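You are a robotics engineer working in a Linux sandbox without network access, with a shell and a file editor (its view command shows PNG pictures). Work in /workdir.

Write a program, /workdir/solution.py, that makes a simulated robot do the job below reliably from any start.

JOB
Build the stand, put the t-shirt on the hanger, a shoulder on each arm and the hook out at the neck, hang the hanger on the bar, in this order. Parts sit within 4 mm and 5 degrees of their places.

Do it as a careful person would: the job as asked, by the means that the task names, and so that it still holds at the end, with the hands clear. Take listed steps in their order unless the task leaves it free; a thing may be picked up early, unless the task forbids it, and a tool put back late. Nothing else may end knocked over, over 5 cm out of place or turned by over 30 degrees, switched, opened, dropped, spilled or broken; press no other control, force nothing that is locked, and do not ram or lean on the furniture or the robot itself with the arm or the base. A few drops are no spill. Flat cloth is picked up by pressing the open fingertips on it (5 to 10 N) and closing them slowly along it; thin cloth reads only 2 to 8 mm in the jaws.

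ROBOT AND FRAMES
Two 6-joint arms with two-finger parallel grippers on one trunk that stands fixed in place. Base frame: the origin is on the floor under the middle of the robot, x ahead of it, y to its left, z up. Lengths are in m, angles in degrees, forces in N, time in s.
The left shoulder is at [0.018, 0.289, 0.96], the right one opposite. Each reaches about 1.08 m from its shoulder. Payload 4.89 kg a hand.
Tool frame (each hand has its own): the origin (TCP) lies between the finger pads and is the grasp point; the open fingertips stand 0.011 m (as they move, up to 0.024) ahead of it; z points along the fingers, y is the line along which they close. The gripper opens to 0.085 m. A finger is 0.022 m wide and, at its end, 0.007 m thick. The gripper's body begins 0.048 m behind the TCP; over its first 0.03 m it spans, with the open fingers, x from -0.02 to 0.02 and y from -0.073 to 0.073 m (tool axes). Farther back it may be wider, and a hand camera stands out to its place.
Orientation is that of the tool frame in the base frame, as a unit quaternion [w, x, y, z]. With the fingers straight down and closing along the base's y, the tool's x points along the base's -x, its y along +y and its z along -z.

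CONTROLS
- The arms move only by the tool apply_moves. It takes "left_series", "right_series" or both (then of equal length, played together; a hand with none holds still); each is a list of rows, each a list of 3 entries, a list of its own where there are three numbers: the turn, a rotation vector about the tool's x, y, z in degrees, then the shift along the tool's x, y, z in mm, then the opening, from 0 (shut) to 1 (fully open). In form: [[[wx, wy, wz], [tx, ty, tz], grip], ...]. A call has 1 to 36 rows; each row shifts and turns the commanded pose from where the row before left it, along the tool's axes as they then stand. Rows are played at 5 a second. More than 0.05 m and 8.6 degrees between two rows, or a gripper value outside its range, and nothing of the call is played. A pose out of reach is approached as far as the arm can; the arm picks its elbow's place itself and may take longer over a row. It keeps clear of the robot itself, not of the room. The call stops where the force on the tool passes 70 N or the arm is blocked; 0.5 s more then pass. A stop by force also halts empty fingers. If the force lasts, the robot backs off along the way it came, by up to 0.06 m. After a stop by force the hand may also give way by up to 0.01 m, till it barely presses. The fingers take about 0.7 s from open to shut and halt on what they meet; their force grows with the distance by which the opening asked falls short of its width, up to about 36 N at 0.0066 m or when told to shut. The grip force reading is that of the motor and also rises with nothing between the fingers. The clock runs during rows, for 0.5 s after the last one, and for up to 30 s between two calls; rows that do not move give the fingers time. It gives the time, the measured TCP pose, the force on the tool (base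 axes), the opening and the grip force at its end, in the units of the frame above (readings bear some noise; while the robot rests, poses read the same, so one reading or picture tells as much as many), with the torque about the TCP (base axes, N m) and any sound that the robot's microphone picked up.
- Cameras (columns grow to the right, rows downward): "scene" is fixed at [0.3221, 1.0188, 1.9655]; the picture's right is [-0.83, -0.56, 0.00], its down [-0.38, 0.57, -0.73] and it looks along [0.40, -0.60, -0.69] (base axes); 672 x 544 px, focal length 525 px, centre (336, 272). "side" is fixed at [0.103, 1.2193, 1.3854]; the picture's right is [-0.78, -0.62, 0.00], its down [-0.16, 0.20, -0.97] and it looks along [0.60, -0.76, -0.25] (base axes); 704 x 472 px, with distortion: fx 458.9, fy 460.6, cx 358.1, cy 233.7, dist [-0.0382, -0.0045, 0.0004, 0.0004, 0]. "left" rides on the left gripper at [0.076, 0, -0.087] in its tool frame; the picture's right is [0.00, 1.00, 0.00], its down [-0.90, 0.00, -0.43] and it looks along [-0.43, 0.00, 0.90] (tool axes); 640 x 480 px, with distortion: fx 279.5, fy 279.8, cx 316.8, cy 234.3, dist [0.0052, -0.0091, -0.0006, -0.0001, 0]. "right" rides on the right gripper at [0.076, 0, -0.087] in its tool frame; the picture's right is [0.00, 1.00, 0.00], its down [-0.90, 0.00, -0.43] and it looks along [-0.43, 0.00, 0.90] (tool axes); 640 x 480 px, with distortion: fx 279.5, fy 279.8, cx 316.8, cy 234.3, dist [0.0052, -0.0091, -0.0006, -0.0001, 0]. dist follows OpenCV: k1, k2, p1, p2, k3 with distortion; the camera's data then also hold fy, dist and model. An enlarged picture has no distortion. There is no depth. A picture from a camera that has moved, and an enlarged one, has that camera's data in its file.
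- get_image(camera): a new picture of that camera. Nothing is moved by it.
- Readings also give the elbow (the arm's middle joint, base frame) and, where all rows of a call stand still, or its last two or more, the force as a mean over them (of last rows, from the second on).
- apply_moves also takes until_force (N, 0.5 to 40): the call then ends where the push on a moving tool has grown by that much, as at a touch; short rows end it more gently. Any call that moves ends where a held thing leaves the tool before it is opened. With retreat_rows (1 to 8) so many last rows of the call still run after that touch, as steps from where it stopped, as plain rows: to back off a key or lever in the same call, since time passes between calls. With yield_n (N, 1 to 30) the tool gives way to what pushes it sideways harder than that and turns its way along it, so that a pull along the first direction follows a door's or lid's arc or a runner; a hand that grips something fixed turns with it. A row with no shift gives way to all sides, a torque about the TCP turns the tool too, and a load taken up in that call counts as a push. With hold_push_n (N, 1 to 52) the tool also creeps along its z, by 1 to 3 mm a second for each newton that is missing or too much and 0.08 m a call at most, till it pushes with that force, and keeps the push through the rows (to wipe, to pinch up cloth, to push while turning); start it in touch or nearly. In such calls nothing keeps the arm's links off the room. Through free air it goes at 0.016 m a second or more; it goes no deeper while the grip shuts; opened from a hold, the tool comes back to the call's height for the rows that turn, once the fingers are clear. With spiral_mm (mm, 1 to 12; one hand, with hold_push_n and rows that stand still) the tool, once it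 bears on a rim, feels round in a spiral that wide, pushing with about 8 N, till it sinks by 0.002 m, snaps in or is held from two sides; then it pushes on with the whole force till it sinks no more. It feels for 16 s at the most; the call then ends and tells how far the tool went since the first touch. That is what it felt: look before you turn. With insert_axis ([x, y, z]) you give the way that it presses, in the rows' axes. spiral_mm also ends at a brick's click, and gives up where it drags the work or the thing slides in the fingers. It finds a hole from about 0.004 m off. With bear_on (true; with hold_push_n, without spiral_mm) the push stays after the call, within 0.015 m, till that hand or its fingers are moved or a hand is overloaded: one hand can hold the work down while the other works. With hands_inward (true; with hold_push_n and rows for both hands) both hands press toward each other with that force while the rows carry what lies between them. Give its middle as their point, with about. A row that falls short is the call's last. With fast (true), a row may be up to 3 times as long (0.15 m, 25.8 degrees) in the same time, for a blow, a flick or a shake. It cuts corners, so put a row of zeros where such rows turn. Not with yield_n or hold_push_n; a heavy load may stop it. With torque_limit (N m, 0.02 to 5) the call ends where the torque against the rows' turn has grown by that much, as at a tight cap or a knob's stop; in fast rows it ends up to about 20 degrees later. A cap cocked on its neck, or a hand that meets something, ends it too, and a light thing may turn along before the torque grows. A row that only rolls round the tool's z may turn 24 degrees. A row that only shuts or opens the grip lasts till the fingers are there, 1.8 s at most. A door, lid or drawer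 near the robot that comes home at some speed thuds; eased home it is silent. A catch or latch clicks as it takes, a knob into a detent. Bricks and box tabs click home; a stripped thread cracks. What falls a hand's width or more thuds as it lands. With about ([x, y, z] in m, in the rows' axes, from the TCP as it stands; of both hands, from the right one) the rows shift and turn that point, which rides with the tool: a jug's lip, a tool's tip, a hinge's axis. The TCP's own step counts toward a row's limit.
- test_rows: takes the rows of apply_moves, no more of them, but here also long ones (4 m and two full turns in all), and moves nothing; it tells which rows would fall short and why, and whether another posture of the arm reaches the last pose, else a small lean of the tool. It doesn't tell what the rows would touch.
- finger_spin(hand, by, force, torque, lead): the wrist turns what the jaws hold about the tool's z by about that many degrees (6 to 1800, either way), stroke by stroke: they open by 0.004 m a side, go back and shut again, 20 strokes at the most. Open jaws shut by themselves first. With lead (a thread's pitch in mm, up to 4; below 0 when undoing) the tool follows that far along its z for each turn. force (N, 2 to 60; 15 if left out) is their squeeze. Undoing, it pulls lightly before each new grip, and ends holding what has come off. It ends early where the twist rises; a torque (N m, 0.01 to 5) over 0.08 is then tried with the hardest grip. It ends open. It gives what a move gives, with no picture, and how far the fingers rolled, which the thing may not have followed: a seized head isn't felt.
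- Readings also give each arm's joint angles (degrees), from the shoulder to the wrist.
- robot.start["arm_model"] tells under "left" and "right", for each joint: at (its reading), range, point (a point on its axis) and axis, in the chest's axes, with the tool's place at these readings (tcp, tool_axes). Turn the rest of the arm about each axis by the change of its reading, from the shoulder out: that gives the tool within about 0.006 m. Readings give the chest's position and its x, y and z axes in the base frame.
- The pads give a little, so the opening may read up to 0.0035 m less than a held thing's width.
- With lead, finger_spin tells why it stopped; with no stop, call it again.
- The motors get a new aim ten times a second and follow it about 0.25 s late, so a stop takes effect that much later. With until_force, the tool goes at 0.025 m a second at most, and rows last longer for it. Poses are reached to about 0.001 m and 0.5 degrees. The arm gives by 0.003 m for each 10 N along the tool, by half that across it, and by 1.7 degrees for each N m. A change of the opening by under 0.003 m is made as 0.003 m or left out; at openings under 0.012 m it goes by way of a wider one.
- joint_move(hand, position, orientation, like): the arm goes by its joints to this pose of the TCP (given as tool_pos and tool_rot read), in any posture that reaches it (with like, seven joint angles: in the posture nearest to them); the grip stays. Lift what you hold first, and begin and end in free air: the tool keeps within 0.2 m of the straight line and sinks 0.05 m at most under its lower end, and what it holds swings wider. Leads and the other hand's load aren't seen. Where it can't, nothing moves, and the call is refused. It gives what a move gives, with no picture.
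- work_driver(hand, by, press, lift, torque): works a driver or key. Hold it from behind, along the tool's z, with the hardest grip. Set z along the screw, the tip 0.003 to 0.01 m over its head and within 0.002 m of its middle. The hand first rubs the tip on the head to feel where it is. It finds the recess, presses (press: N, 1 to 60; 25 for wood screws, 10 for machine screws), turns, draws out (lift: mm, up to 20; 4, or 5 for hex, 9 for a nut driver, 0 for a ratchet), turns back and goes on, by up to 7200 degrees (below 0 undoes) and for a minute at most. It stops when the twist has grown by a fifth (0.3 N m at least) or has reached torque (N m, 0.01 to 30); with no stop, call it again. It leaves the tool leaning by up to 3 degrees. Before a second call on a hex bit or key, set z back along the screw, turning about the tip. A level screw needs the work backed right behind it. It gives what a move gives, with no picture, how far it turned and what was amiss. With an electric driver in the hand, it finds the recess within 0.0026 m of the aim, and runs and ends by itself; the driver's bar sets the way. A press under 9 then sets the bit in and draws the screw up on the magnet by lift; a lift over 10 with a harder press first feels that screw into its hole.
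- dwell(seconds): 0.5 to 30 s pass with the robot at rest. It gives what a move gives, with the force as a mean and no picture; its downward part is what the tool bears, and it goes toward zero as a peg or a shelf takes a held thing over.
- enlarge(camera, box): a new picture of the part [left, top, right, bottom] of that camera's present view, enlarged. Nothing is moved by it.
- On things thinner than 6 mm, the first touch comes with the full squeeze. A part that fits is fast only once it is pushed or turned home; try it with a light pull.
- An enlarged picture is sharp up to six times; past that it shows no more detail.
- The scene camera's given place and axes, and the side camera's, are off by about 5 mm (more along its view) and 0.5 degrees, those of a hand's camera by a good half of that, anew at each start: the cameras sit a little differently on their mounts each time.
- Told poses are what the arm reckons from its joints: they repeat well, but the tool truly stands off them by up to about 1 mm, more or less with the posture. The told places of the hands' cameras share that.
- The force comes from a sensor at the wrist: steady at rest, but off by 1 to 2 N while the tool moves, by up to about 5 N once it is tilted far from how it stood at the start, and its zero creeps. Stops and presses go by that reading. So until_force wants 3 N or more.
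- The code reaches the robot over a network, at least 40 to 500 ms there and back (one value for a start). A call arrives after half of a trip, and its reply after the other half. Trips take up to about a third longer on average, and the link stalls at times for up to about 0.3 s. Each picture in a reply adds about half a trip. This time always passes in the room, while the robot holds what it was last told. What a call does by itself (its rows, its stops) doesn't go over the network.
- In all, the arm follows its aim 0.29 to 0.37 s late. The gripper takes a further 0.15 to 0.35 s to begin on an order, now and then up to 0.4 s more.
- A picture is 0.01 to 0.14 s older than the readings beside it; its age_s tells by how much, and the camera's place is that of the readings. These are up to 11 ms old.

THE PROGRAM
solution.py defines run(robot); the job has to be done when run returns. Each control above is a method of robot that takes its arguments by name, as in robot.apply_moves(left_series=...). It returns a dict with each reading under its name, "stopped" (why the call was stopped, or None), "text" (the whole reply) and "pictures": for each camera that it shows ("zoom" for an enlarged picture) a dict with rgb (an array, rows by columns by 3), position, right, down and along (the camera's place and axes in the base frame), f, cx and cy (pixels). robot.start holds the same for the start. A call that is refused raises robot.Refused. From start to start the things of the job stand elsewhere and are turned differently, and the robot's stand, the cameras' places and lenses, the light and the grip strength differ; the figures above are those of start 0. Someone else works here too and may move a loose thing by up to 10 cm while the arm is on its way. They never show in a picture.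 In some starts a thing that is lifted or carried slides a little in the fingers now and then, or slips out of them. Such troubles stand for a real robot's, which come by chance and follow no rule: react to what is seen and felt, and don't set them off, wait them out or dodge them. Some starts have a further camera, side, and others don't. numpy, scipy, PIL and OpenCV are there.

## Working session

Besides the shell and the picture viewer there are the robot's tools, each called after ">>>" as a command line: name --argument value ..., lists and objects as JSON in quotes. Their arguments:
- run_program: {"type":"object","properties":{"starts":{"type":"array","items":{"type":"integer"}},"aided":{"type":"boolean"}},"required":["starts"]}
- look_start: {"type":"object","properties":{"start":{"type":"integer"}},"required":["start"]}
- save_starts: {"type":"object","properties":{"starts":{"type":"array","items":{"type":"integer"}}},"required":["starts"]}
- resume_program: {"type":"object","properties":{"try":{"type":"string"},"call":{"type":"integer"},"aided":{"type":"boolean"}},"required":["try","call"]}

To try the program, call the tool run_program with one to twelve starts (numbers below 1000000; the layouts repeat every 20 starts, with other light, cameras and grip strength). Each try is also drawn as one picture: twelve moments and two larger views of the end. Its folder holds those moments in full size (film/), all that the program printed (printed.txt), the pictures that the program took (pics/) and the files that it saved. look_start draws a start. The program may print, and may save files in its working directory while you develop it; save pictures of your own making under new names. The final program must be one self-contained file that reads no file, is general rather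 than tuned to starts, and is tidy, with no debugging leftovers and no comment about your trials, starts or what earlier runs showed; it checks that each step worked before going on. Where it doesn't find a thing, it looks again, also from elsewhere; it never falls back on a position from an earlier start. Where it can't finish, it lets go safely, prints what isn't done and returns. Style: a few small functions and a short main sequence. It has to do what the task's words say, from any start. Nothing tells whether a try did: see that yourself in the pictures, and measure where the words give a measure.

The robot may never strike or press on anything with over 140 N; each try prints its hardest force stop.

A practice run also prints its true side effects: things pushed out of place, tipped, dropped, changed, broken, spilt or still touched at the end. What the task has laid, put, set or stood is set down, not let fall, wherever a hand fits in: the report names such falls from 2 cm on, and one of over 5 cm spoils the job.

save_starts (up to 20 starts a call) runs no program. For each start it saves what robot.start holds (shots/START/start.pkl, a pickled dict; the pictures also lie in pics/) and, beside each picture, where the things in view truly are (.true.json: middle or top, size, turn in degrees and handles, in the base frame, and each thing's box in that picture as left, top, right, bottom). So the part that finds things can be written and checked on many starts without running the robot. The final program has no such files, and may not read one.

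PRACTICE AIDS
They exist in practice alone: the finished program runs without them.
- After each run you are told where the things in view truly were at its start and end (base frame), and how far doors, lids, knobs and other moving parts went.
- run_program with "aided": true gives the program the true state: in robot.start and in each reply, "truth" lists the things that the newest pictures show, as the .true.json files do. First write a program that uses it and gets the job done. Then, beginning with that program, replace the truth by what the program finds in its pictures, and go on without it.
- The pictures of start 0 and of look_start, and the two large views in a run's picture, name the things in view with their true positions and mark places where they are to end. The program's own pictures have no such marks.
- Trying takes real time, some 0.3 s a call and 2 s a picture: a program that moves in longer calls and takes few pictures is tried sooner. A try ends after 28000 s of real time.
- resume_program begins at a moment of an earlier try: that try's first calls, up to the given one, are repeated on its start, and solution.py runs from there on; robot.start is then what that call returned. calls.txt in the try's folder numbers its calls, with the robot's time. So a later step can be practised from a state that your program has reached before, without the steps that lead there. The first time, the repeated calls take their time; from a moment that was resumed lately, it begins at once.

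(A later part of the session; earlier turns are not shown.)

>>> run_program --starts '[201,200,204,206,228,209,213,215,217,207,214,219]' --aided true

```text
start 201: the program ran to its end; ended at 276 s after 129 calls; force stops 0; side effects: cr joiner1 on the floor; cr hook1 on the floor; cr head1 on the floor; cr joiner2 on the floor; cr hook2 on the floor; cr head2 on the floor; picture: runs/029_start201/film.png
truly, at the start (base frame, m): rail base middle [0.846, -0.191, 0.751], turned -90.0 degrees; steel tube middle [0.82, -0.505, 0.746], turned -100.0 degrees; steel tube middle [0.805, -0.588, 0.746], turned -100.0 degrees; tube joiner middle [0.551, -0.188, 0.758], turned -159.0 degrees; side hook middle [0.736, 0.078, 0.731], turned 166.0 degrees; post head middle [0.603, -0.012, 0.756], turned -25.0 degrees; steel tube middle [0.812, -0.547, 0.746], turned -100.0 degrees; steel tube middle [0.797, -0.629, 0.746], turned -100.0 degrees; tube joiner middle [0.631, -0.283, 0.758], turned 46.0 degrees; side hook middle [0.606, -0.069, 0.731], turned -164.0 degrees; post head middle [0.571, -0.258, 0.756], turned 177.0 degrees; top bar middle [0.79, -0.671, 0.746], turned -10.0 degrees; end knob middle [0.754, 0.193, 0.732], turned -142.0 degrees; end knob middle [0.625, -0.143, 0.732], turned 176.0 degrees; t-shirt middle [0.629, 0.29, 0.755], its own corners (two of the hem, then the upper outer ends) [[0.596, 0.273, 0.734], [0.562, 0.302, 0.721], [0.607, 0.245, 0.721], [0.542, 0.357, 0.721]], the middle of its top edge [0.671, 0.305, 0.722], 15% lying open; hanger middle [0.984, 0.307, 0.742], turned -97.0 degrees
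truly, at the end (base frame, m): rail base middle [0.846, -0.191, 0.751], turned -90.0 degrees; steel tube middle [0.82, -0.505, 0.746], turned -100.0 degrees; steel tube middle [0.805, -0.588, 0.746], turned -100.0 degrees; tube joiner middle [0.342, -0.206, 0.012], turned -49.0 degrees; side hook middle [0.313, 0.135, 0.011], turned 142.0 degrees; post head middle [0.451, 0.279, 0.012], turned 163.0 degrees; steel tube middle [0.812, -0.547, 0.746], turned -100.0 degrees; steel tube middle [0.797, -0.629, 0.746], turned -100.0 degrees; tube joiner middle [0.374, -0.785, 0.012], turned -171.0 degrees; side hook middle [0.47, -0.155, 0.011], turned 84.0 degrees; post head middle [0.375, -0.369, 0.012], turned 164.0 degrees; top bar middle [0.79, -0.671, 0.746], turned -10.0 degrees; end knob middle [0.785, 0.107, 0.732], turned -90.0 degrees; end knob middle [0.053, -0.205, 0.058], turned 162.0 degrees; t-shirt middle [0.561, -0.176, 1.155], its own corners (two of the hem, then the upper outer ends) [[0.411, -0.164, 0.866], [0.722, -0.184, 0.872], [0.792, -0.184, 1.236], [0.332, -0.126, 1.242]], the middle of its top edge [0.562, -0.169, 1.402], 10% lying open; hanger middle [0.546, -0.173, 1.425], turned 175.0 degrees

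start 200: the program ran to its end; ended at 278 s after 138 calls; force stops 0; side effects: cr joiner1 on the floor; cr head1 on the floor; cr knob1 on the floor; cr joiner2 on the floor; cr hook2 on the floor; cr head2 on the floor; picture: runs/029_start200/film.png
truly, at the start (base frame, m): rail base middle [0.857, 0.092, 0.751], turned -95.0 degrees; steel tube middle [0.738, -0.258, 0.746], turned -75.0 degrees; steel tube middle [0.761, -0.339, 0.746], turned -75.0 degrees; tube joiner middle [0.641, -0.144, 0.758], turned 121.0 degrees; side hook middle [0.751, 0.409, 0.731], turned 107.0 degrees; post head middle [0.58, 0.334, 0.756], turned -23.0 degrees; steel tube middle [0.75, -0.299, 0.746], turned -75.0 degrees; steel tube middle [0.772, -0.38, 0.746], turned -75.0 degrees; tube joiner middle [0.595, -0.09, 0.758], turned 6.0 degrees; side hook middle [0.598, 0.137, 0.731], turned -121.0 degrees; post head middle [0.575, 0.261, 0.756], turned 61.0 degrees; top bar middle [0.783, -0.42, 0.746], turned 15.0 degrees; end knob middle [0.626, 0.056, 0.732], turned 62.0 degrees; end knob middle [0.639, 0.269, 0.732], turned 76.0 degrees; t-shirt middle [0.629, 0.54, 0.755], its own corners (two of the hem, then the upper outer ends) [[0.596, 0.523, 0.734], [0.562, 0.552, 0.721], [0.607, 0.495, 0.721], [0.542, 0.607, 0.721]], the middle of its top edge [0.671, 0.555, 0.722], 15% lying open; hanger middle [0.955, 0.56, 0.742], turned -83.0 degrees
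truly, at the end (base frame, m): rail base middle [0.857, 0.092, 0.751], turned -95.0 degrees; steel tube middle [0.738, -0.258, 0.746], turned -75.0 degrees; steel tube middle [0.761, -0.339, 0.746], turned -75.0 degrees; tube joiner middle [0.441, 0.465, 0.012], turned 177.0 degrees; side hook middle [0.751, 0.409, 0.731], turned 107.0 degrees; post head middle [0.373, 0.334, 0.036], turned -24.0 degrees; steel tube middle [0.75, -0.299, 0.746], turned -75.0 degrees; steel tube middle [0.772, -0.38, 0.746], turned -75.0 degrees; tube joiner middle [0.435, -0.29, 0.012], turned 22.0 degrees; side hook middle [0.423, 0.123, 0.011], turned 166.0 degrees; post head middle [0.297, 0.064, 0.013], turned 163.0 degrees; top bar middle [0.783, -0.42, 0.746], turned 15.0 degrees; end knob middle [0.526, -0.197, 0.012], turned -177.0 degrees; end knob middle [0.568, -0.373, 0.012], turned 30.0 degrees; t-shirt middle [0.426, -0.472, 0.024], its own corners (two of the hem, then the upper outer ends) [[0.47, -0.453, 0.002], [0.591, -0.409, 0.002], [0.433, -0.494, 0.077], [0.457, -0.457, 0.015]], the middle of its top edge [0.267, -0.423, 0.004], 22% lying open; hanger middle [0.955, 0.56, 0.742], turned -83.0 degrees

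start 204: the program ran to its end; ended at 251 s after 108 calls; force stops 0; side effects: cr joiner1 on the floor; cr head1 on the floor; cr knob1 on the floor; cr joiner2 on the floor; cr hook2 on the floor; cr head2 on the floor; picture: runs/029_start204/film.png
truly, at the start (base frame, m): rail base middle [0.903, 0.053, 0.751], turned -89.0 degrees; steel tube middle [0.798, -0.306, 0.746], turned -73.0 degrees; steel tube middle [0.823, -0.387, 0.746], turned -73.0 degrees; tube joiner middle [0.692, 0.142, 0.758], turned -144.0 degrees; side hook middle [0.766, 0.363, 0.731], turned -19.0 degrees; post head middle [0.738, 0.077, 0.756], turned 136.0 degrees; steel tube middle [0.811, -0.346, 0.746], turned -73.0 degrees; steel tube middle [0.835, -0.427, 0.746], turned -73.0 degrees; tube joiner middle [0.628, -0.214, 0.758], turned 175.0 degrees; side hook middle [0.702, 0.224, 0.731], turned -145.0 degrees; post head middle [0.597, 0.065, 0.756], turned -86.0 degrees; top bar middle [0.847, -0.467, 0.746], turned 17.0 degrees; end knob middle [0.613, 0.303, 0.732], turned -159.0 degrees; end knob middle [0.607, 0.23, 0.732], turned 34.0 degrees; t-shirt middle [0.679, 0.49, 0.755], its own corners (two of the hem, then the upper outer ends) [[0.646, 0.473, 0.734], [0.612, 0.502, 0.721], [0.657, 0.445, 0.721], [0.592, 0.557, 0.721]], the middle of its top edge [0.721, 0.505, 0.722], 15% lying open; hanger middle [1.018, 0.514, 0.742], turned -68.0 degrees
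truly, at the end (base frame, m): rail base middle [0.903, 0.053, 0.751], turned -89.0 degrees; steel tube middle [0.798, -0.306, 0.746], turned -73.0 degrees; steel tube middle [0.823, -0.387, 0.746], turned -73.0 degrees; tube joiner middle [0.553, 0.458, 0.012], turned 157.0 degrees; side hook middle [0.766, 0.363, 0.731], turned -19.0 degrees; post head middle [0.508, 0.119, 0.012], turned 118.0 degrees; steel tube middle [0.811, -0.346, 0.746], turned -73.0 degrees; steel tube middle [0.835, -0.427, 0.746], turned -73.0 degrees; tube joiner middle [0.427, -0.45, 0.012], turned -176.0 degrees; side hook middle [0.117, 0.284, 0.011], turned 145.0 degrees; post head middle [0.296, 0.113, 0.012], turned -94.0 degrees; top bar middle [0.847, -0.467, 0.746], turned 17.0 degrees; end knob middle [0.82, 0.46, 0.012], turned 103.0 degrees; end knob middle [-0.198, 0.325, 0.012], turned 66.0 degrees; t-shirt middle [0.764, 0.102, 0.738], its own corners (two of the hem, then the upper outer ends) [[0.806, 0.288, 0.727], [0.861, 0.063, 0.722], [0.801, -0.095, 0.734], [0.741, 0.253, 0.735]], the middle of its top edge [0.609, 0.059, 0.786], 36% lying open; hanger middle [0.357, 0.051, 0.752], turned 26.0 degrees

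start 206: the program ran to its end; ended at 204 s after 102 calls; force stops 0; side effects: cr joiner1 on the floor; cr joiner2 on the floor; cr hook2 on the floor; cr head2 on the floor; cr knob2 on the floor; cr hanger is still touched; picture: runs/029_start206/film.png
truly, at the start (base frame, m): rail base middle [0.947, -0.068, 0.751], turned -85.0 degrees; steel tube middle [0.824, -0.35, 0.746], turned -92.0 degrees; steel tube middle [0.82, -0.433, 0.746], turned -92.0 degrees; tube joiner middle [0.763, -0.196, 0.758], turned 134.0 degrees; side hook middle [0.676, 0.257, 0.731], turned -161.0 degrees; post head middle [0.666, -0.204, 0.756], turned 33.0 degrees; steel tube middle [0.822, -0.391, 0.746], turned -92.0 degrees; steel tube middle [0.819, -0.475, 0.746], turned -92.0 degrees; tube joiner middle [0.695, -0.109, 0.758], turned 95.0 degrees; side hook middle [0.73, 0.014, 0.731], turned -164.0 degrees; post head middle [0.61, 0.024, 0.756], turned 55.0 degrees; top bar middle [0.817, -0.517, 0.746], turned -2.0 degrees; end knob middle [0.83, 0.294, 0.732], turned 112.0 degrees; end knob middle [0.679, 0.164, 0.732], turned -95.0 degrees; t-shirt middle [0.729, 0.39, 0.755], its own corners (two of the hem, then the upper outer ends) [[0.696, 0.373, 0.734], [0.662, 0.402, 0.721], [0.707, 0.345, 0.721], [0.642, 0.457, 0.721]], the middle of its top edge [0.771, 0.405, 0.722], 15% lying open; hanger middle [1.007, 0.406, 0.742], turned -90.0 degrees
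truly, at the end (base frame, m): rail base middle [0.947, -0.068, 0.751], turned -85.0 degrees; steel tube middle [0.824, -0.35, 0.746], turned -92.0 degrees; steel tube middle [0.82, -0.433, 0.746], turned -92.0 degrees; tube joiner middle [0.477, -0.198, 0.038], turned 131.0 degrees; side hook middle [0.672, 0.263, 0.731], turned -138.0 degrees; post head middle [0.481, -0.201, 0.112], turned 12.0 degrees; steel tube middle [0.822, -0.391, 0.746], turned -92.0 degrees; steel tube middle [0.819, -0.475, 0.746], turned -92.0 degrees; tube joiner middle [0.479, -0.11, 0.038], turned 111.0 degrees; side hook middle [0.519, 0.039, 0.011], turned -125.0 degrees; post head middle [0.497, 0.067, 0.012], turned 137.0 degrees; top bar middle [0.817, -0.517, 0.746], turned -2.0 degrees; end knob middle [0.819, 0.29, 0.732], turned -168.0 degrees; end knob middle [0.445, 0.099, 0.012], turned -170.0 degrees; t-shirt middle [0.791, 0.112, 0.739], its own corners (two of the hem, then the upper outer ends) [[0.832, 0.3, 0.722], [0.838, 0.099, 0.722], [0.871, -0.074, 0.729], [0.731, 0.269, 0.729]], the middle of its top edge [0.649, 0.056, 0.79], 35% lying open; hanger middle [0.4, 0.026, 0.754], turned 33.0 degrees

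start 228: the program ran to its end; ended at 267 s after 121 calls; force stops 0; side effects: cr joiner1 on the floor; cr hook1 on the floor; cr head1 on the floor; cr joiner2 on the floor; cr hook2 on the floor; cr head2 on the floor; picture: runs/029_start228/film.png
truly, at the start (base frame, m): rail base middle [0.899, -0.039, 0.751], turned -92.0 degrees; steel tube middle [0.849, -0.319, 0.746], turned -97.0 degrees; steel tube middle [0.839, -0.402, 0.746], turned -97.0 degrees; tube joiner middle [0.58, -0.116, 0.758], turned -146.0 degrees; side hook middle [0.777, 0.262, 0.731], turned 169.0 degrees; post head middle [0.672, -0.109, 0.756], turned -125.0 degrees; steel tube middle [0.844, -0.361, 0.746], turned -97.0 degrees; steel tube middle [0.834, -0.444, 0.746], turned -97.0 degrees; tube joiner middle [0.592, -0.259, 0.758], turned 116.0 degrees; side hook middle [0.665, 0.106, 0.731], turned -63.0 degrees; post head middle [0.643, -0.234, 0.756], turned -7.0 degrees; top bar middle [0.829, -0.486, 0.746], turned -7.0 degrees; end knob middle [0.785, 0.353, 0.732], turned 167.0 degrees; end knob middle [0.674, 0.238, 0.732], turned -50.0 degrees; t-shirt middle [0.679, 0.44, 0.755], its own corners (two of the hem, then the upper outer ends) [[0.646, 0.423, 0.734], [0.612, 0.452, 0.721], [0.657, 0.395, 0.721], [0.592, 0.507, 0.721]], the middle of its top edge [0.721, 0.455, 0.722], 15% lying open; hanger middle [0.974, 0.439, 0.742], turned -93.0 degrees
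truly, at the end (base frame, m): rail base middle [0.899, -0.039, 0.751], turned -92.0 degrees; steel tube middle [0.849, -0.319, 0.746], turned -97.0 degrees; steel tube middle [0.839, -0.402, 0.746], turned -97.0 degrees; tube joiner middle [0.253, 0.004, 0.012], turned 43.0 degrees; side hook middle [0.44, 0.271, 0.011], turned 177.0 degrees; post head middle [0.437, -0.107, 0.036], turned -89.0 degrees; steel tube middle [0.844, -0.361, 0.746], turned -97.0 degrees; steel tube middle [0.834, -0.444, 0.746], turned -97.0 degrees; tube joiner middle [0.228, -0.219, 0.012], turned -70.0 degrees; side hook middle [0.374, 0.14, 0.011], turned 45.0 degrees; post head middle [0.437, -0.235, 0.036], turned -28.0 degrees; top bar middle [0.829, -0.486, 0.746], turned -7.0 degrees; end knob middle [0.785, 0.359, 0.732], turned 92.0 degrees; end knob middle [0.422, 0.335, 0.012], turned -164.0 degrees; t-shirt middle [0.608, -0.172, 1.155], its own corners (two of the hem, then the upper outer ends) [[0.452, -0.162, 0.863], [0.777, -0.188, 0.876], [0.838, -0.175, 1.246], [0.389, -0.119, 1.233]], the middle of its top edge [0.603, -0.166, 1.403], 10% lying open; hanger middle [0.597, -0.171, 1.426], turned 173.0 degrees

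start 209: the program ran to its end; ended at 248 s after 107 calls; force stops 0; side effects: cr joiner1 on the floor; cr head1 on the floor; cr knob1 on the floor; cr joiner2 on the floor; cr head2 on the floor; cr knob2 on the floor; picture: runs/029_start209/film.png
truly, at the start (base frame, m): rail base middle [0.915, -0.058, 0.751], turned -87.0 degrees; steel tube middle [0.836, -0.399, 0.746], turned -99.0 degrees; steel tube middle [0.822, -0.482, 0.746], turned -99.0 degrees; tube joiner middle [0.628, -0.267, 0.758], turned -98.0 degrees; side hook middle [0.639, 0.267, 0.731], turned -156.0 degrees; post head middle [0.633, 0.117, 0.756], turned -66.0 degrees; steel tube middle [0.829, -0.441, 0.746], turned -99.0 degrees; steel tube middle [0.816, -0.524, 0.746], turned -99.0 degrees; tube joiner middle [0.624, -0.132, 0.758], turned -156.0 degrees; side hook middle [0.717, 0.074, 0.731], turned 11.0 degrees; post head middle [0.615, -0.041, 0.756], turned -31.0 degrees; top bar middle [0.809, -0.565, 0.746], turned -9.0 degrees; end knob middle [0.694, -0.057, 0.732], turned -77.0 degrees; end knob middle [0.699, -0.193, 0.732], turned 98.0 degrees; t-shirt middle [0.729, 0.39, 0.755], its own corners (two of the hem, then the upper outer ends) [[0.696, 0.373, 0.734], [0.662, 0.402, 0.721], [0.707, 0.345, 0.721], [0.642, 0.457, 0.721]], the middle of its top edge [0.771, 0.405, 0.722], 15% lying open; hanger middle [0.994, 0.387, 0.742], turned -105.0 degrees
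truly, at the end (base frame, m): rail base middle [0.915, -0.058, 0.751], turned -87.0 degrees; steel tube middle [0.836, -0.399, 0.746], turned -99.0 degrees; steel tube middle [0.822, -0.482, 0.746], turned -99.0 degrees; tube joiner middle [0.468, -0.462, 0.012], turned -6.0 degrees; side hook middle [0.639, 0.267, 0.731], turned -156.0 degrees; post head middle [0.595, -0.187, 0.013], turned 22.0 degrees; steel tube middle [0.829, -0.441, 0.746], turned -99.0 degrees; steel tube middle [0.816, -0.524, 0.746], turned -99.0 degrees; tube joiner middle [0.312, -0.012, 0.012], turned 115.0 degrees; side hook middle [0.718, 0.074, 0.731], turned 12.0 degrees; post head middle [0.545, -0.015, 0.013], turned 141.0 degrees; top bar middle [0.809, -0.565, 0.746], turned -9.0 degrees; end knob middle [0.505, 0.133, 0.012], turned -73.0 degrees; end knob middle [0.487, -0.201, 0.012], turned 76.0 degrees; t-shirt middle [0.756, 0.107, 0.739], its own corners (two of the hem, then the upper outer ends) [[0.815, 0.283, 0.722], [0.837, 0.101, 0.722], [0.824, -0.071, 0.724], [0.75, 0.255, 0.743]], the middle of its top edge [0.61, 0.052, 0.791], 35% lying open; hanger middle [0.364, 0.035, 0.755], turned 28.0 degrees

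start 213: the program ran to its end; ended at 249 s after 108 calls; force stops 0; side effects: cr hook1 on the floor; cr head1 on the floor; cr knob1 on the floor; cr joiner2 on the floor; cr hook2 on the floor; cr head2 on the floor; picture: runs/029_start213/film.png
truly, at the start (base frame, m): rail base middle [0.927, -0.067, 0.751], turned -91.0 degrees; steel tube middle [0.936, -0.385, 0.746], turned -106.0 degrees; steel tube middle [0.913, -0.466, 0.746], turned -106.0 degrees; tube joiner middle [0.685, -0.362, 0.758], turned -106.0 degrees; side hook middle [0.693, 0.154, 0.731], turned 17.0 degrees; post head middle [0.763, 0.026, 0.756], turned 8.0 degrees; steel tube middle [0.925, -0.425, 0.746], turned -106.0 degrees; steel tube middle [0.902, -0.506, 0.746], turned -106.0 degrees; tube joiner middle [0.672, -0.178, 0.758], turned -143.0 degrees; side hook middle [0.675, -0.056, 0.731], turned -11.0 degrees; post head middle [0.659, -0.288, 0.756], turned 102.0 degrees; top bar middle [0.89, -0.546, 0.746], turned -16.0 degrees; end knob middle [0.594, -0.068, 0.732], turned 83.0 degrees; end knob middle [0.696, -0.113, 0.732], turned 77.0 degrees; t-shirt middle [0.729, 0.39, 0.755], its own corners (two of the hem, then the upper outer ends) [[0.696, 0.373, 0.734], [0.662, 0.402, 0.721], [0.707, 0.345, 0.721], [0.642, 0.457, 0.721]], the middle of its top edge [0.771, 0.405, 0.722], 15% lying open; hanger middle [0.999, 0.378, 0.742], turned -78.0 degrees
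truly, at the end (base frame, m): rail base middle [0.927, -0.067, 0.751], turned -91.0 degrees; steel tube middle [0.936, -0.385, 0.746], turned -106.0 degrees; steel tube middle [0.913, -0.466, 0.746], turned -106.0 degrees; tube joiner middle [0.685, -0.362, 0.758], turned -106.0 degrees; side hook middle [0.665, 0.229, 0.011], turned -109.0 degrees; post head middle [0.464, 0.07, 0.013], turned 6.0 degrees; steel tube middle [0.925, -0.425, 0.746], turned -106.0 degrees; steel tube middle [0.902, -0.506, 0.746], turned -106.0 degrees; tube joiner middle [0.491, -0.156, 0.012], turned 154.0 degrees; side hook middle [0.705, -0.074, 0.01], turned -144.0 degrees; post head middle [0.531, 0.207, 0.036], turned 150.0 degrees; top bar middle [0.89, -0.546, 0.746], turned -16.0 degrees; end knob middle [0.402, 0.213, 0.012], turned -129.0 degrees; end knob middle [0.32, 0.56, 0.012], turned -34.0 degrees; t-shirt middle [0.776, 0.09, 0.739], its own corners (two of the hem, then the upper outer ends) [[0.865, 0.277, 0.721], [0.854, 0.057, 0.721], [0.829, -0.102, 0.731], [0.783, 0.216, 0.752]], the middle of its top edge [0.627, 0.057, 0.788], 32% lying open; hanger middle [0.382, 0.061, 0.752], turned 25.0 degrees

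start 215: the program ran to its end; ended at 247 s after 120 calls; force stops 0; side effects: cr hook1 on the floor; cr head1 on the floor; cr joiner2 on the floor; cr head2 on the floor; cr knob2 on the floor; cr hanger is still touched; picture: runs/029_start215/film.png
truly, at the start (base frame, m): rail base middle [0.926, -0.033, 0.751], turned -89.0 degrees; steel tube middle [0.833, -0.377, 0.746], turned -109.0 degrees; steel tube middle [0.806, -0.457, 0.746], turned -109.0 degrees; tube joiner middle [0.626, -0.34, 0.758], turned 73.0 degrees; side hook middle [0.746, 0.07, 0.731], turned 81.0 degrees; post head middle [0.623, -0.11, 0.756], turned -22.0 degrees; steel tube middle [0.819, -0.417, 0.746], turned -109.0 degrees; steel tube middle [0.792, -0.496, 0.746], turned -109.0 degrees; tube joiner middle [0.597, 0.053, 0.758], turned -141.0 degrees; side hook middle [0.656, -0.019, 0.731], turned 55.0 degrees; post head middle [0.644, 0.219, 0.756], turned 25.0 degrees; top bar middle [0.778, -0.536, 0.746], turned -19.0 degrees; end knob middle [0.734, -0.114, 0.732], turned -14.0 degrees; end knob middle [0.585, 0.153, 0.732], turned -40.0 degrees; t-shirt middle [0.679, 0.39, 0.755], its own corners (two of the hem, then the upper outer ends) [[0.646, 0.373, 0.734], [0.612, 0.402, 0.721], [0.657, 0.345, 0.721], [0.592, 0.457, 0.721]], the middle of its top edge [0.721, 0.405, 0.722], 15% lying open; hanger middle [0.936, 0.423, 0.742], turned -82.0 degrees
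truly, at the end (base frame, m): rail base middle [0.926, -0.033, 0.751], turned -89.0 degrees; steel tube middle [0.833, -0.377, 0.746], turned -109.0 degrees; steel tube middle [0.806, -0.457, 0.746], turned -109.0 degrees; tube joiner middle [0.626, -0.34, 0.758], turned 73.0 degrees; side hook middle [0.429, 0.074, 0.011], turned -19.0 degrees; post head middle [0.472, -0.111, 0.013], turned -87.0 degrees; steel tube middle [0.819, -0.417, 0.746], turned -109.0 degrees; steel tube middle [0.792, -0.496, 0.746], turned -109.0 degrees; tube joiner middle [0.334, -0.416, 0.012], turned 170.0 degrees; side hook middle [0.602, -0.018, 0.731], turned 95.0 degrees; post head middle [0.438, 0.221, 0.036], turned 33.0 degrees; top bar middle [0.778, -0.536, 0.746], turned -19.0 degrees; end knob middle [0.837, -0.099, 0.732], turned -149.0 degrees; end knob middle [0.623, 0.178, 0.012], turned -95.0 degrees; t-shirt middle [0.65, -0.174, 1.157], its own corners (two of the hem, then the upper outer ends) [[0.501, -0.185, 0.873], [0.808, -0.157, 0.873], [0.855, -0.134, 1.231], [0.395, -0.14, 1.261]], the middle of its top edge [0.657, -0.169, 1.407], 12% lying open; hanger middle [0.63, -0.172, 1.424], turned 176.0 degrees

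start 217: the program ran to its end; ended at 301 s after 126 calls; force stops 1, the hardest at 520 N; side effects: cr joiner1 on the floor; cr hook1 on the floor; cr head1 on the floor; cr knob1 on the floor; cr joiner2 on the floor; cr head2 on the floor; picture: runs/029_start217/film.png
truly, at the start (base frame, m): rail base middle [0.91, -0.022, 0.751], turned -91.0 degrees; steel tube middle [0.869, -0.35, 0.746], turned -109.0 degrees; steel tube middle [0.842, -0.43, 0.746], turned -109.0 degrees; tube joiner middle [0.586, -0.051, 0.758], turned -75.0 degrees; side hook middle [0.616, 0.185, 0.731], turned 61.0 degrees; post head middle [0.68, -0.215, 0.756], turned -137.0 degrees; steel tube middle [0.856, -0.39, 0.746], turned -109.0 degrees; steel tube middle [0.828, -0.469, 0.746], turned -109.0 degrees; tube joiner middle [0.627, -0.282, 0.758], turned -169.0 degrees; side hook middle [0.641, 0.008, 0.731], turned -88.0 degrees; post head middle [0.593, 0.0, 0.756], turned 57.0 degrees; top bar middle [0.815, -0.509, 0.746], turned -19.0 degrees; end knob middle [0.696, 0.287, 0.732], turned -158.0 degrees; end knob middle [0.689, -0.068, 0.732], turned -129.0 degrees; t-shirt middle [0.679, 0.44, 0.755], its own corners (two of the hem, then the upper outer ends) [[0.646, 0.423, 0.734], [0.612, 0.452, 0.721], [0.657, 0.395, 0.721], [0.592, 0.507, 0.721]], the middle of its top edge [0.721, 0.455, 0.722], 15% lying open; hanger middle [0.956, 0.479, 0.742], turned -75.0 degrees
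truly, at the end (base frame, m): rail base middle [0.91, -0.022, 0.751], turned -91.0 degrees; steel tube middle [0.869, -0.35, 0.746], turned -109.0 degrees; steel tube middle [0.842, -0.43, 0.746], turned -109.0 degrees; tube joiner middle [0.383, 0.205, 0.012], turned 11.0 degrees; side hook middle [0.899, 0.191, 0.011], turned -53.0 degrees; post head middle [0.197, -0.219, 0.012], turned -93.0 degrees; steel tube middle [0.856, -0.39, 0.746], turned -109.0 degrees; steel tube middle [0.828, -0.469, 0.746], turned -109.0 degrees; tube joiner middle [0.348, -0.549, 0.012], turned -52.0 degrees; side hook middle [0.585, 0.014, 0.731], turned -104.0 degrees; post head middle [0.527, -0.085, 0.012], turned -15.0 degrees; top bar middle [0.815, -0.509, 0.746], turned -19.0 degrees; end knob middle [0.847, 0.88, 0.016], turned 7.0 degrees; end knob middle [0.374, -0.396, 0.012], turned -179.0 degrees; t-shirt middle [0.63, -0.173, 1.154], its own corners (two of the hem, then the upper outer ends) [[0.484, -0.162, 0.865], [0.788, -0.187, 0.871], [0.862, -0.175, 1.235], [0.389, -0.133, 1.247]], the middle of its top edge [0.633, -0.168, 1.402], 11% lying open; hanger middle [0.614, -0.171, 1.424], turned 175.0 degrees

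start 207: the program ran to its end; ended at 235 s after 112 calls; force stops 0; side effects: cr joiner1 on the floor; cr head1 on the floor; cr joiner2 on the floor; cr head2 on the floor; cr knob2 on the floor; cr hanger is still touched; picture: runs/029_start207/film.png
truly, at the start (base frame, m): rail base middle [0.906, -0.087, 0.751], turned -91.0 degrees; steel tube middle [0.848, -0.406, 0.746], turned -72.0 degrees; steel tube middle [0.875, -0.486, 0.746], turned -72.0 degrees; tube joiner middle [0.691, -0.111, 0.758], turned 82.0 degrees; side hook middle [0.691, 0.234, 0.731], turned 100.0 degrees; post head middle [0.629, 0.164, 0.756], turned 148.0 degrees; steel tube middle [0.861, -0.446, 0.746], turned -72.0 degrees; steel tube middle [0.888, -0.525, 0.746], turned -72.0 degrees; tube joiner middle [0.634, -0.219, 0.758], turned 113.0 degrees; side hook middle [0.686, 0.077, 0.731], turned -143.0 degrees; post head middle [0.677, 0.006, 0.756], turned 97.0 degrees; top bar middle [0.901, -0.565, 0.746], turned 18.0 degrees; end knob middle [0.826, 0.212, 0.732], turned 62.0 degrees; end knob middle [0.635, -0.288, 0.732], turned -77.0 degrees; t-shirt middle [0.729, 0.39, 0.755], its own corners (two of the hem, then the upper outer ends) [[0.696, 0.373, 0.734], [0.662, 0.402, 0.721], [0.707, 0.345, 0.721], [0.642, 0.457, 0.721]], the middle of its top edge [0.771, 0.405, 0.722], 15% lying open; hanger middle [0.991, 0.378, 0.742], turned -88.0 degrees
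truly, at the end (base frame, m): rail base middle [0.906, -0.087, 0.751], turned -91.0 degrees; steel tube middle [0.848, -0.406, 0.746], turned -72.0 degrees; steel tube middle [0.875, -0.486, 0.746], turned -72.0 degrees; tube joiner middle [0.461, -0.111, 0.038], turned 38.0 degrees; side hook middle [0.681, 0.246, 0.731], turned -126.0 degrees; post head middle [0.423, -0.256, 0.012], turned -178.0 degrees; steel tube middle [0.861, -0.446, 0.746], turned -72.0 degrees; steel tube middle [0.888, -0.525, 0.746], turned -72.0 degrees; tube joiner middle [0.444, -0.168, 0.012], turned -153.0 degrees; side hook middle [0.701, 0.078, 0.731], turned -155.0 degrees; post head middle [0.399, 0.034, 0.012], turned 58.0 degrees; top bar middle [0.901, -0.565, 0.746], turned 18.0 degrees; end knob middle [0.743, 0.108, 0.732], turned -111.0 degrees; end knob middle [0.101, -0.303, 0.012], turned -86.0 degrees; t-shirt middle [0.758, 0.094, 0.739], its own corners (two of the hem, then the upper outer ends) [[0.846, 0.267, 0.722], [0.825, 0.078, 0.722], [0.803, -0.077, 0.727], [0.724, 0.249, 0.724]], the middle of its top edge [0.608, 0.05, 0.781], 34% lying open; hanger middle [0.359, 0.061, 0.756], turned 21.0 degrees

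start 214: the program ran to its end; ended at 280 s after 171 calls; force stops 0; side effects: cr joiner1 on the floor; cr hook1 on the floor; cr head1 on the floor; cr joiner2 on the floor; cr hook2 on the floor; cr head2 on the floor; picture: runs/029_start214/film.png
truly, at the start (base frame, m): rail base middle [0.897, 0.083, 0.751], turned -93.0 degrees; steel tube middle [0.862, -0.228, 0.746], turned -97.0 degrees; steel tube middle [0.852, -0.311, 0.746], turned -97.0 degrees; tube joiner middle [0.713, -0.129, 0.758], turned -115.0 degrees; side hook middle [0.645, 0.336, 0.731], turned 156.0 degrees; post head middle [0.65, -0.045, 0.756], turned 82.0 degrees; steel tube middle [0.857, -0.27, 0.746], turned -97.0 degrees; steel tube middle [0.847, -0.353, 0.746], turned -97.0 degrees; tube joiner middle [0.672, 0.272, 0.758], turned 73.0 degrees; side hook middle [0.648, 0.171, 0.731], turned -119.0 degrees; post head middle [0.631, 0.1, 0.756], turned -7.0 degrees; top bar middle [0.842, -0.395, 0.746], turned -7.0 degrees; end knob middle [0.673, 0.008, 0.732], turned 117.0 degrees; end knob middle [0.57, 0.166, 0.732], turned -84.0 degrees; t-shirt middle [0.679, 0.54, 0.755], its own corners (two of the hem, then the upper outer ends) [[0.646, 0.523, 0.734], [0.612, 0.552, 0.721], [0.657, 0.495, 0.721], [0.592, 0.607, 0.721]], the middle of its top edge [0.721, 0.555, 0.722], 15% lying open; hanger middle [0.969, 0.581, 0.742], turned -83.0 degrees
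truly, at the end (base frame, m): rail base middle [0.897, 0.083, 0.751], turned -93.0 degrees; steel tube middle [0.862, -0.228, 0.746], turned -97.0 degrees; steel tube middle [0.852, -0.311, 0.746], turned -97.0 degrees; tube joiner middle [0.501, -0.635, 0.012], turned -169.0 degrees; side hook middle [0.525, 0.324, 0.011], turned -95.0 degrees; post head middle [0.433, -0.044, 0.036], turned 43.0 degrees; steel tube middle [0.857, -0.27, 0.746], turned -97.0 degrees; steel tube middle [0.847, -0.353, 0.746], turned -97.0 degrees; tube joiner middle [0.443, 0.296, 0.012], turned -160.0 degrees; side hook middle [0.434, 0.236, 0.011], turned -74.0 degrees; post head middle [0.415, 0.035, 0.036], turned 108.0 degrees; top bar middle [0.842, -0.395, 0.746], turned -7.0 degrees; end knob middle [0.107, -0.175, 0.058], turned -118.0 degrees; end knob middle [0.732, 0.006, 0.012], turned -79.0 degrees; t-shirt middle [0.591, 0.254, 1.068], its own corners (two of the hem, then the upper outer ends) [[0.6, 0.252, 0.985], [0.632, 0.275, 0.804], [0.522, 0.232, 0.83], [0.597, 0.256, 1.359]], the middle of its top edge [0.588, 0.209, 1.073], 11% lying open; hanger middle [0.969, 0.581, 0.742], turned -83.0 degrees

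start 219: the program ran to its end; ended at 252 s after 120 calls; force stops 0; side effects: cr joiner1 on the floor; cr hook1 on the floor; cr head1 on the floor; cr knob1 on the floor; cr hook2 on the floor; cr head2 on the floor; picture: runs/029_start219/film.png
truly, at the start (base frame, m): rail base middle [0.939, -0.061, 0.751], turned -91.0 degrees; steel tube middle [0.951, -0.386, 0.746], turned -107.0 degrees; steel tube middle [0.926, -0.466, 0.746], turned -107.0 degrees; tube joiner middle [0.661, -0.293, 0.758], turned -12.0 degrees; side hook middle [0.733, 0.158, 0.731], turned -161.0 degrees; post head middle [0.722, -0.18, 0.756], turned -165.0 degrees; steel tube middle [0.939, -0.426, 0.746], turned -107.0 degrees; steel tube middle [0.914, -0.506, 0.746], turned -107.0 degrees; tube joiner middle [0.736, -0.322, 0.758], turned -112.0 degrees; side hook middle [0.725, 0.093, 0.731], turned -163.0 degrees; post head middle [0.744, -0.087, 0.756], turned -109.0 degrees; top bar middle [0.901, -0.546, 0.746], turned -17.0 degrees; end knob middle [0.614, 0.078, 0.732], turned 86.0 degrees; end knob middle [0.741, -0.034, 0.732], turned 30.0 degrees; t-shirt middle [0.729, 0.39, 0.755], its own corners (two of the hem, then the upper outer ends) [[0.696, 0.373, 0.734], [0.662, 0.402, 0.721], [0.707, 0.345, 0.721], [0.642, 0.457, 0.721]], the middle of its top edge [0.771, 0.405, 0.722], 15% lying open; hanger middle [0.985, 0.389, 0.742], turned -86.0 degrees
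truly, at the end (base frame, m): rail base middle [0.939, -0.061, 0.751], turned -91.0 degrees; steel tube middle [0.951, -0.386, 0.746], turned -107.0 degrees; steel tube middle [0.926, -0.466, 0.746], turned -107.0 degrees; tube joiner middle [0.656, 0.262, 0.012], turned 111.0 degrees; side hook middle [0.623, 0.275, 0.011], turned 25.0 degrees; post head middle [0.536, 0.274, 0.012], turned 93.0 degrees; steel tube middle [0.939, -0.426, 0.746], turned -107.0 degrees; steel tube middle [0.914, -0.506, 0.746], turned -107.0 degrees; tube joiner middle [0.736, -0.322, 0.758], turned -112.0 degrees; side hook middle [0.372, 0.171, 0.011], turned 131.0 degrees; post head middle [0.452, -0.214, 0.012], turned -12.0 degrees; top bar middle [0.901, -0.546, 0.746], turned -17.0 degrees; end knob middle [0.44, 0.132, 0.016], turned -57.0 degrees; end knob middle [0.27, -0.331, 0.012], turned -59.0 degrees; t-shirt middle [0.652, -0.174, 1.154], its own corners (two of the hem, then the upper outer ends) [[0.51, -0.171, 0.856], [0.815, -0.174, 0.88], [0.883, -0.164, 1.253], [0.432, -0.15, 1.224]], the middle of its top edge [0.642, -0.167, 1.4], 10% lying open; hanger middle [0.638, -0.171, 1.425], turned 177.0 degrees
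```

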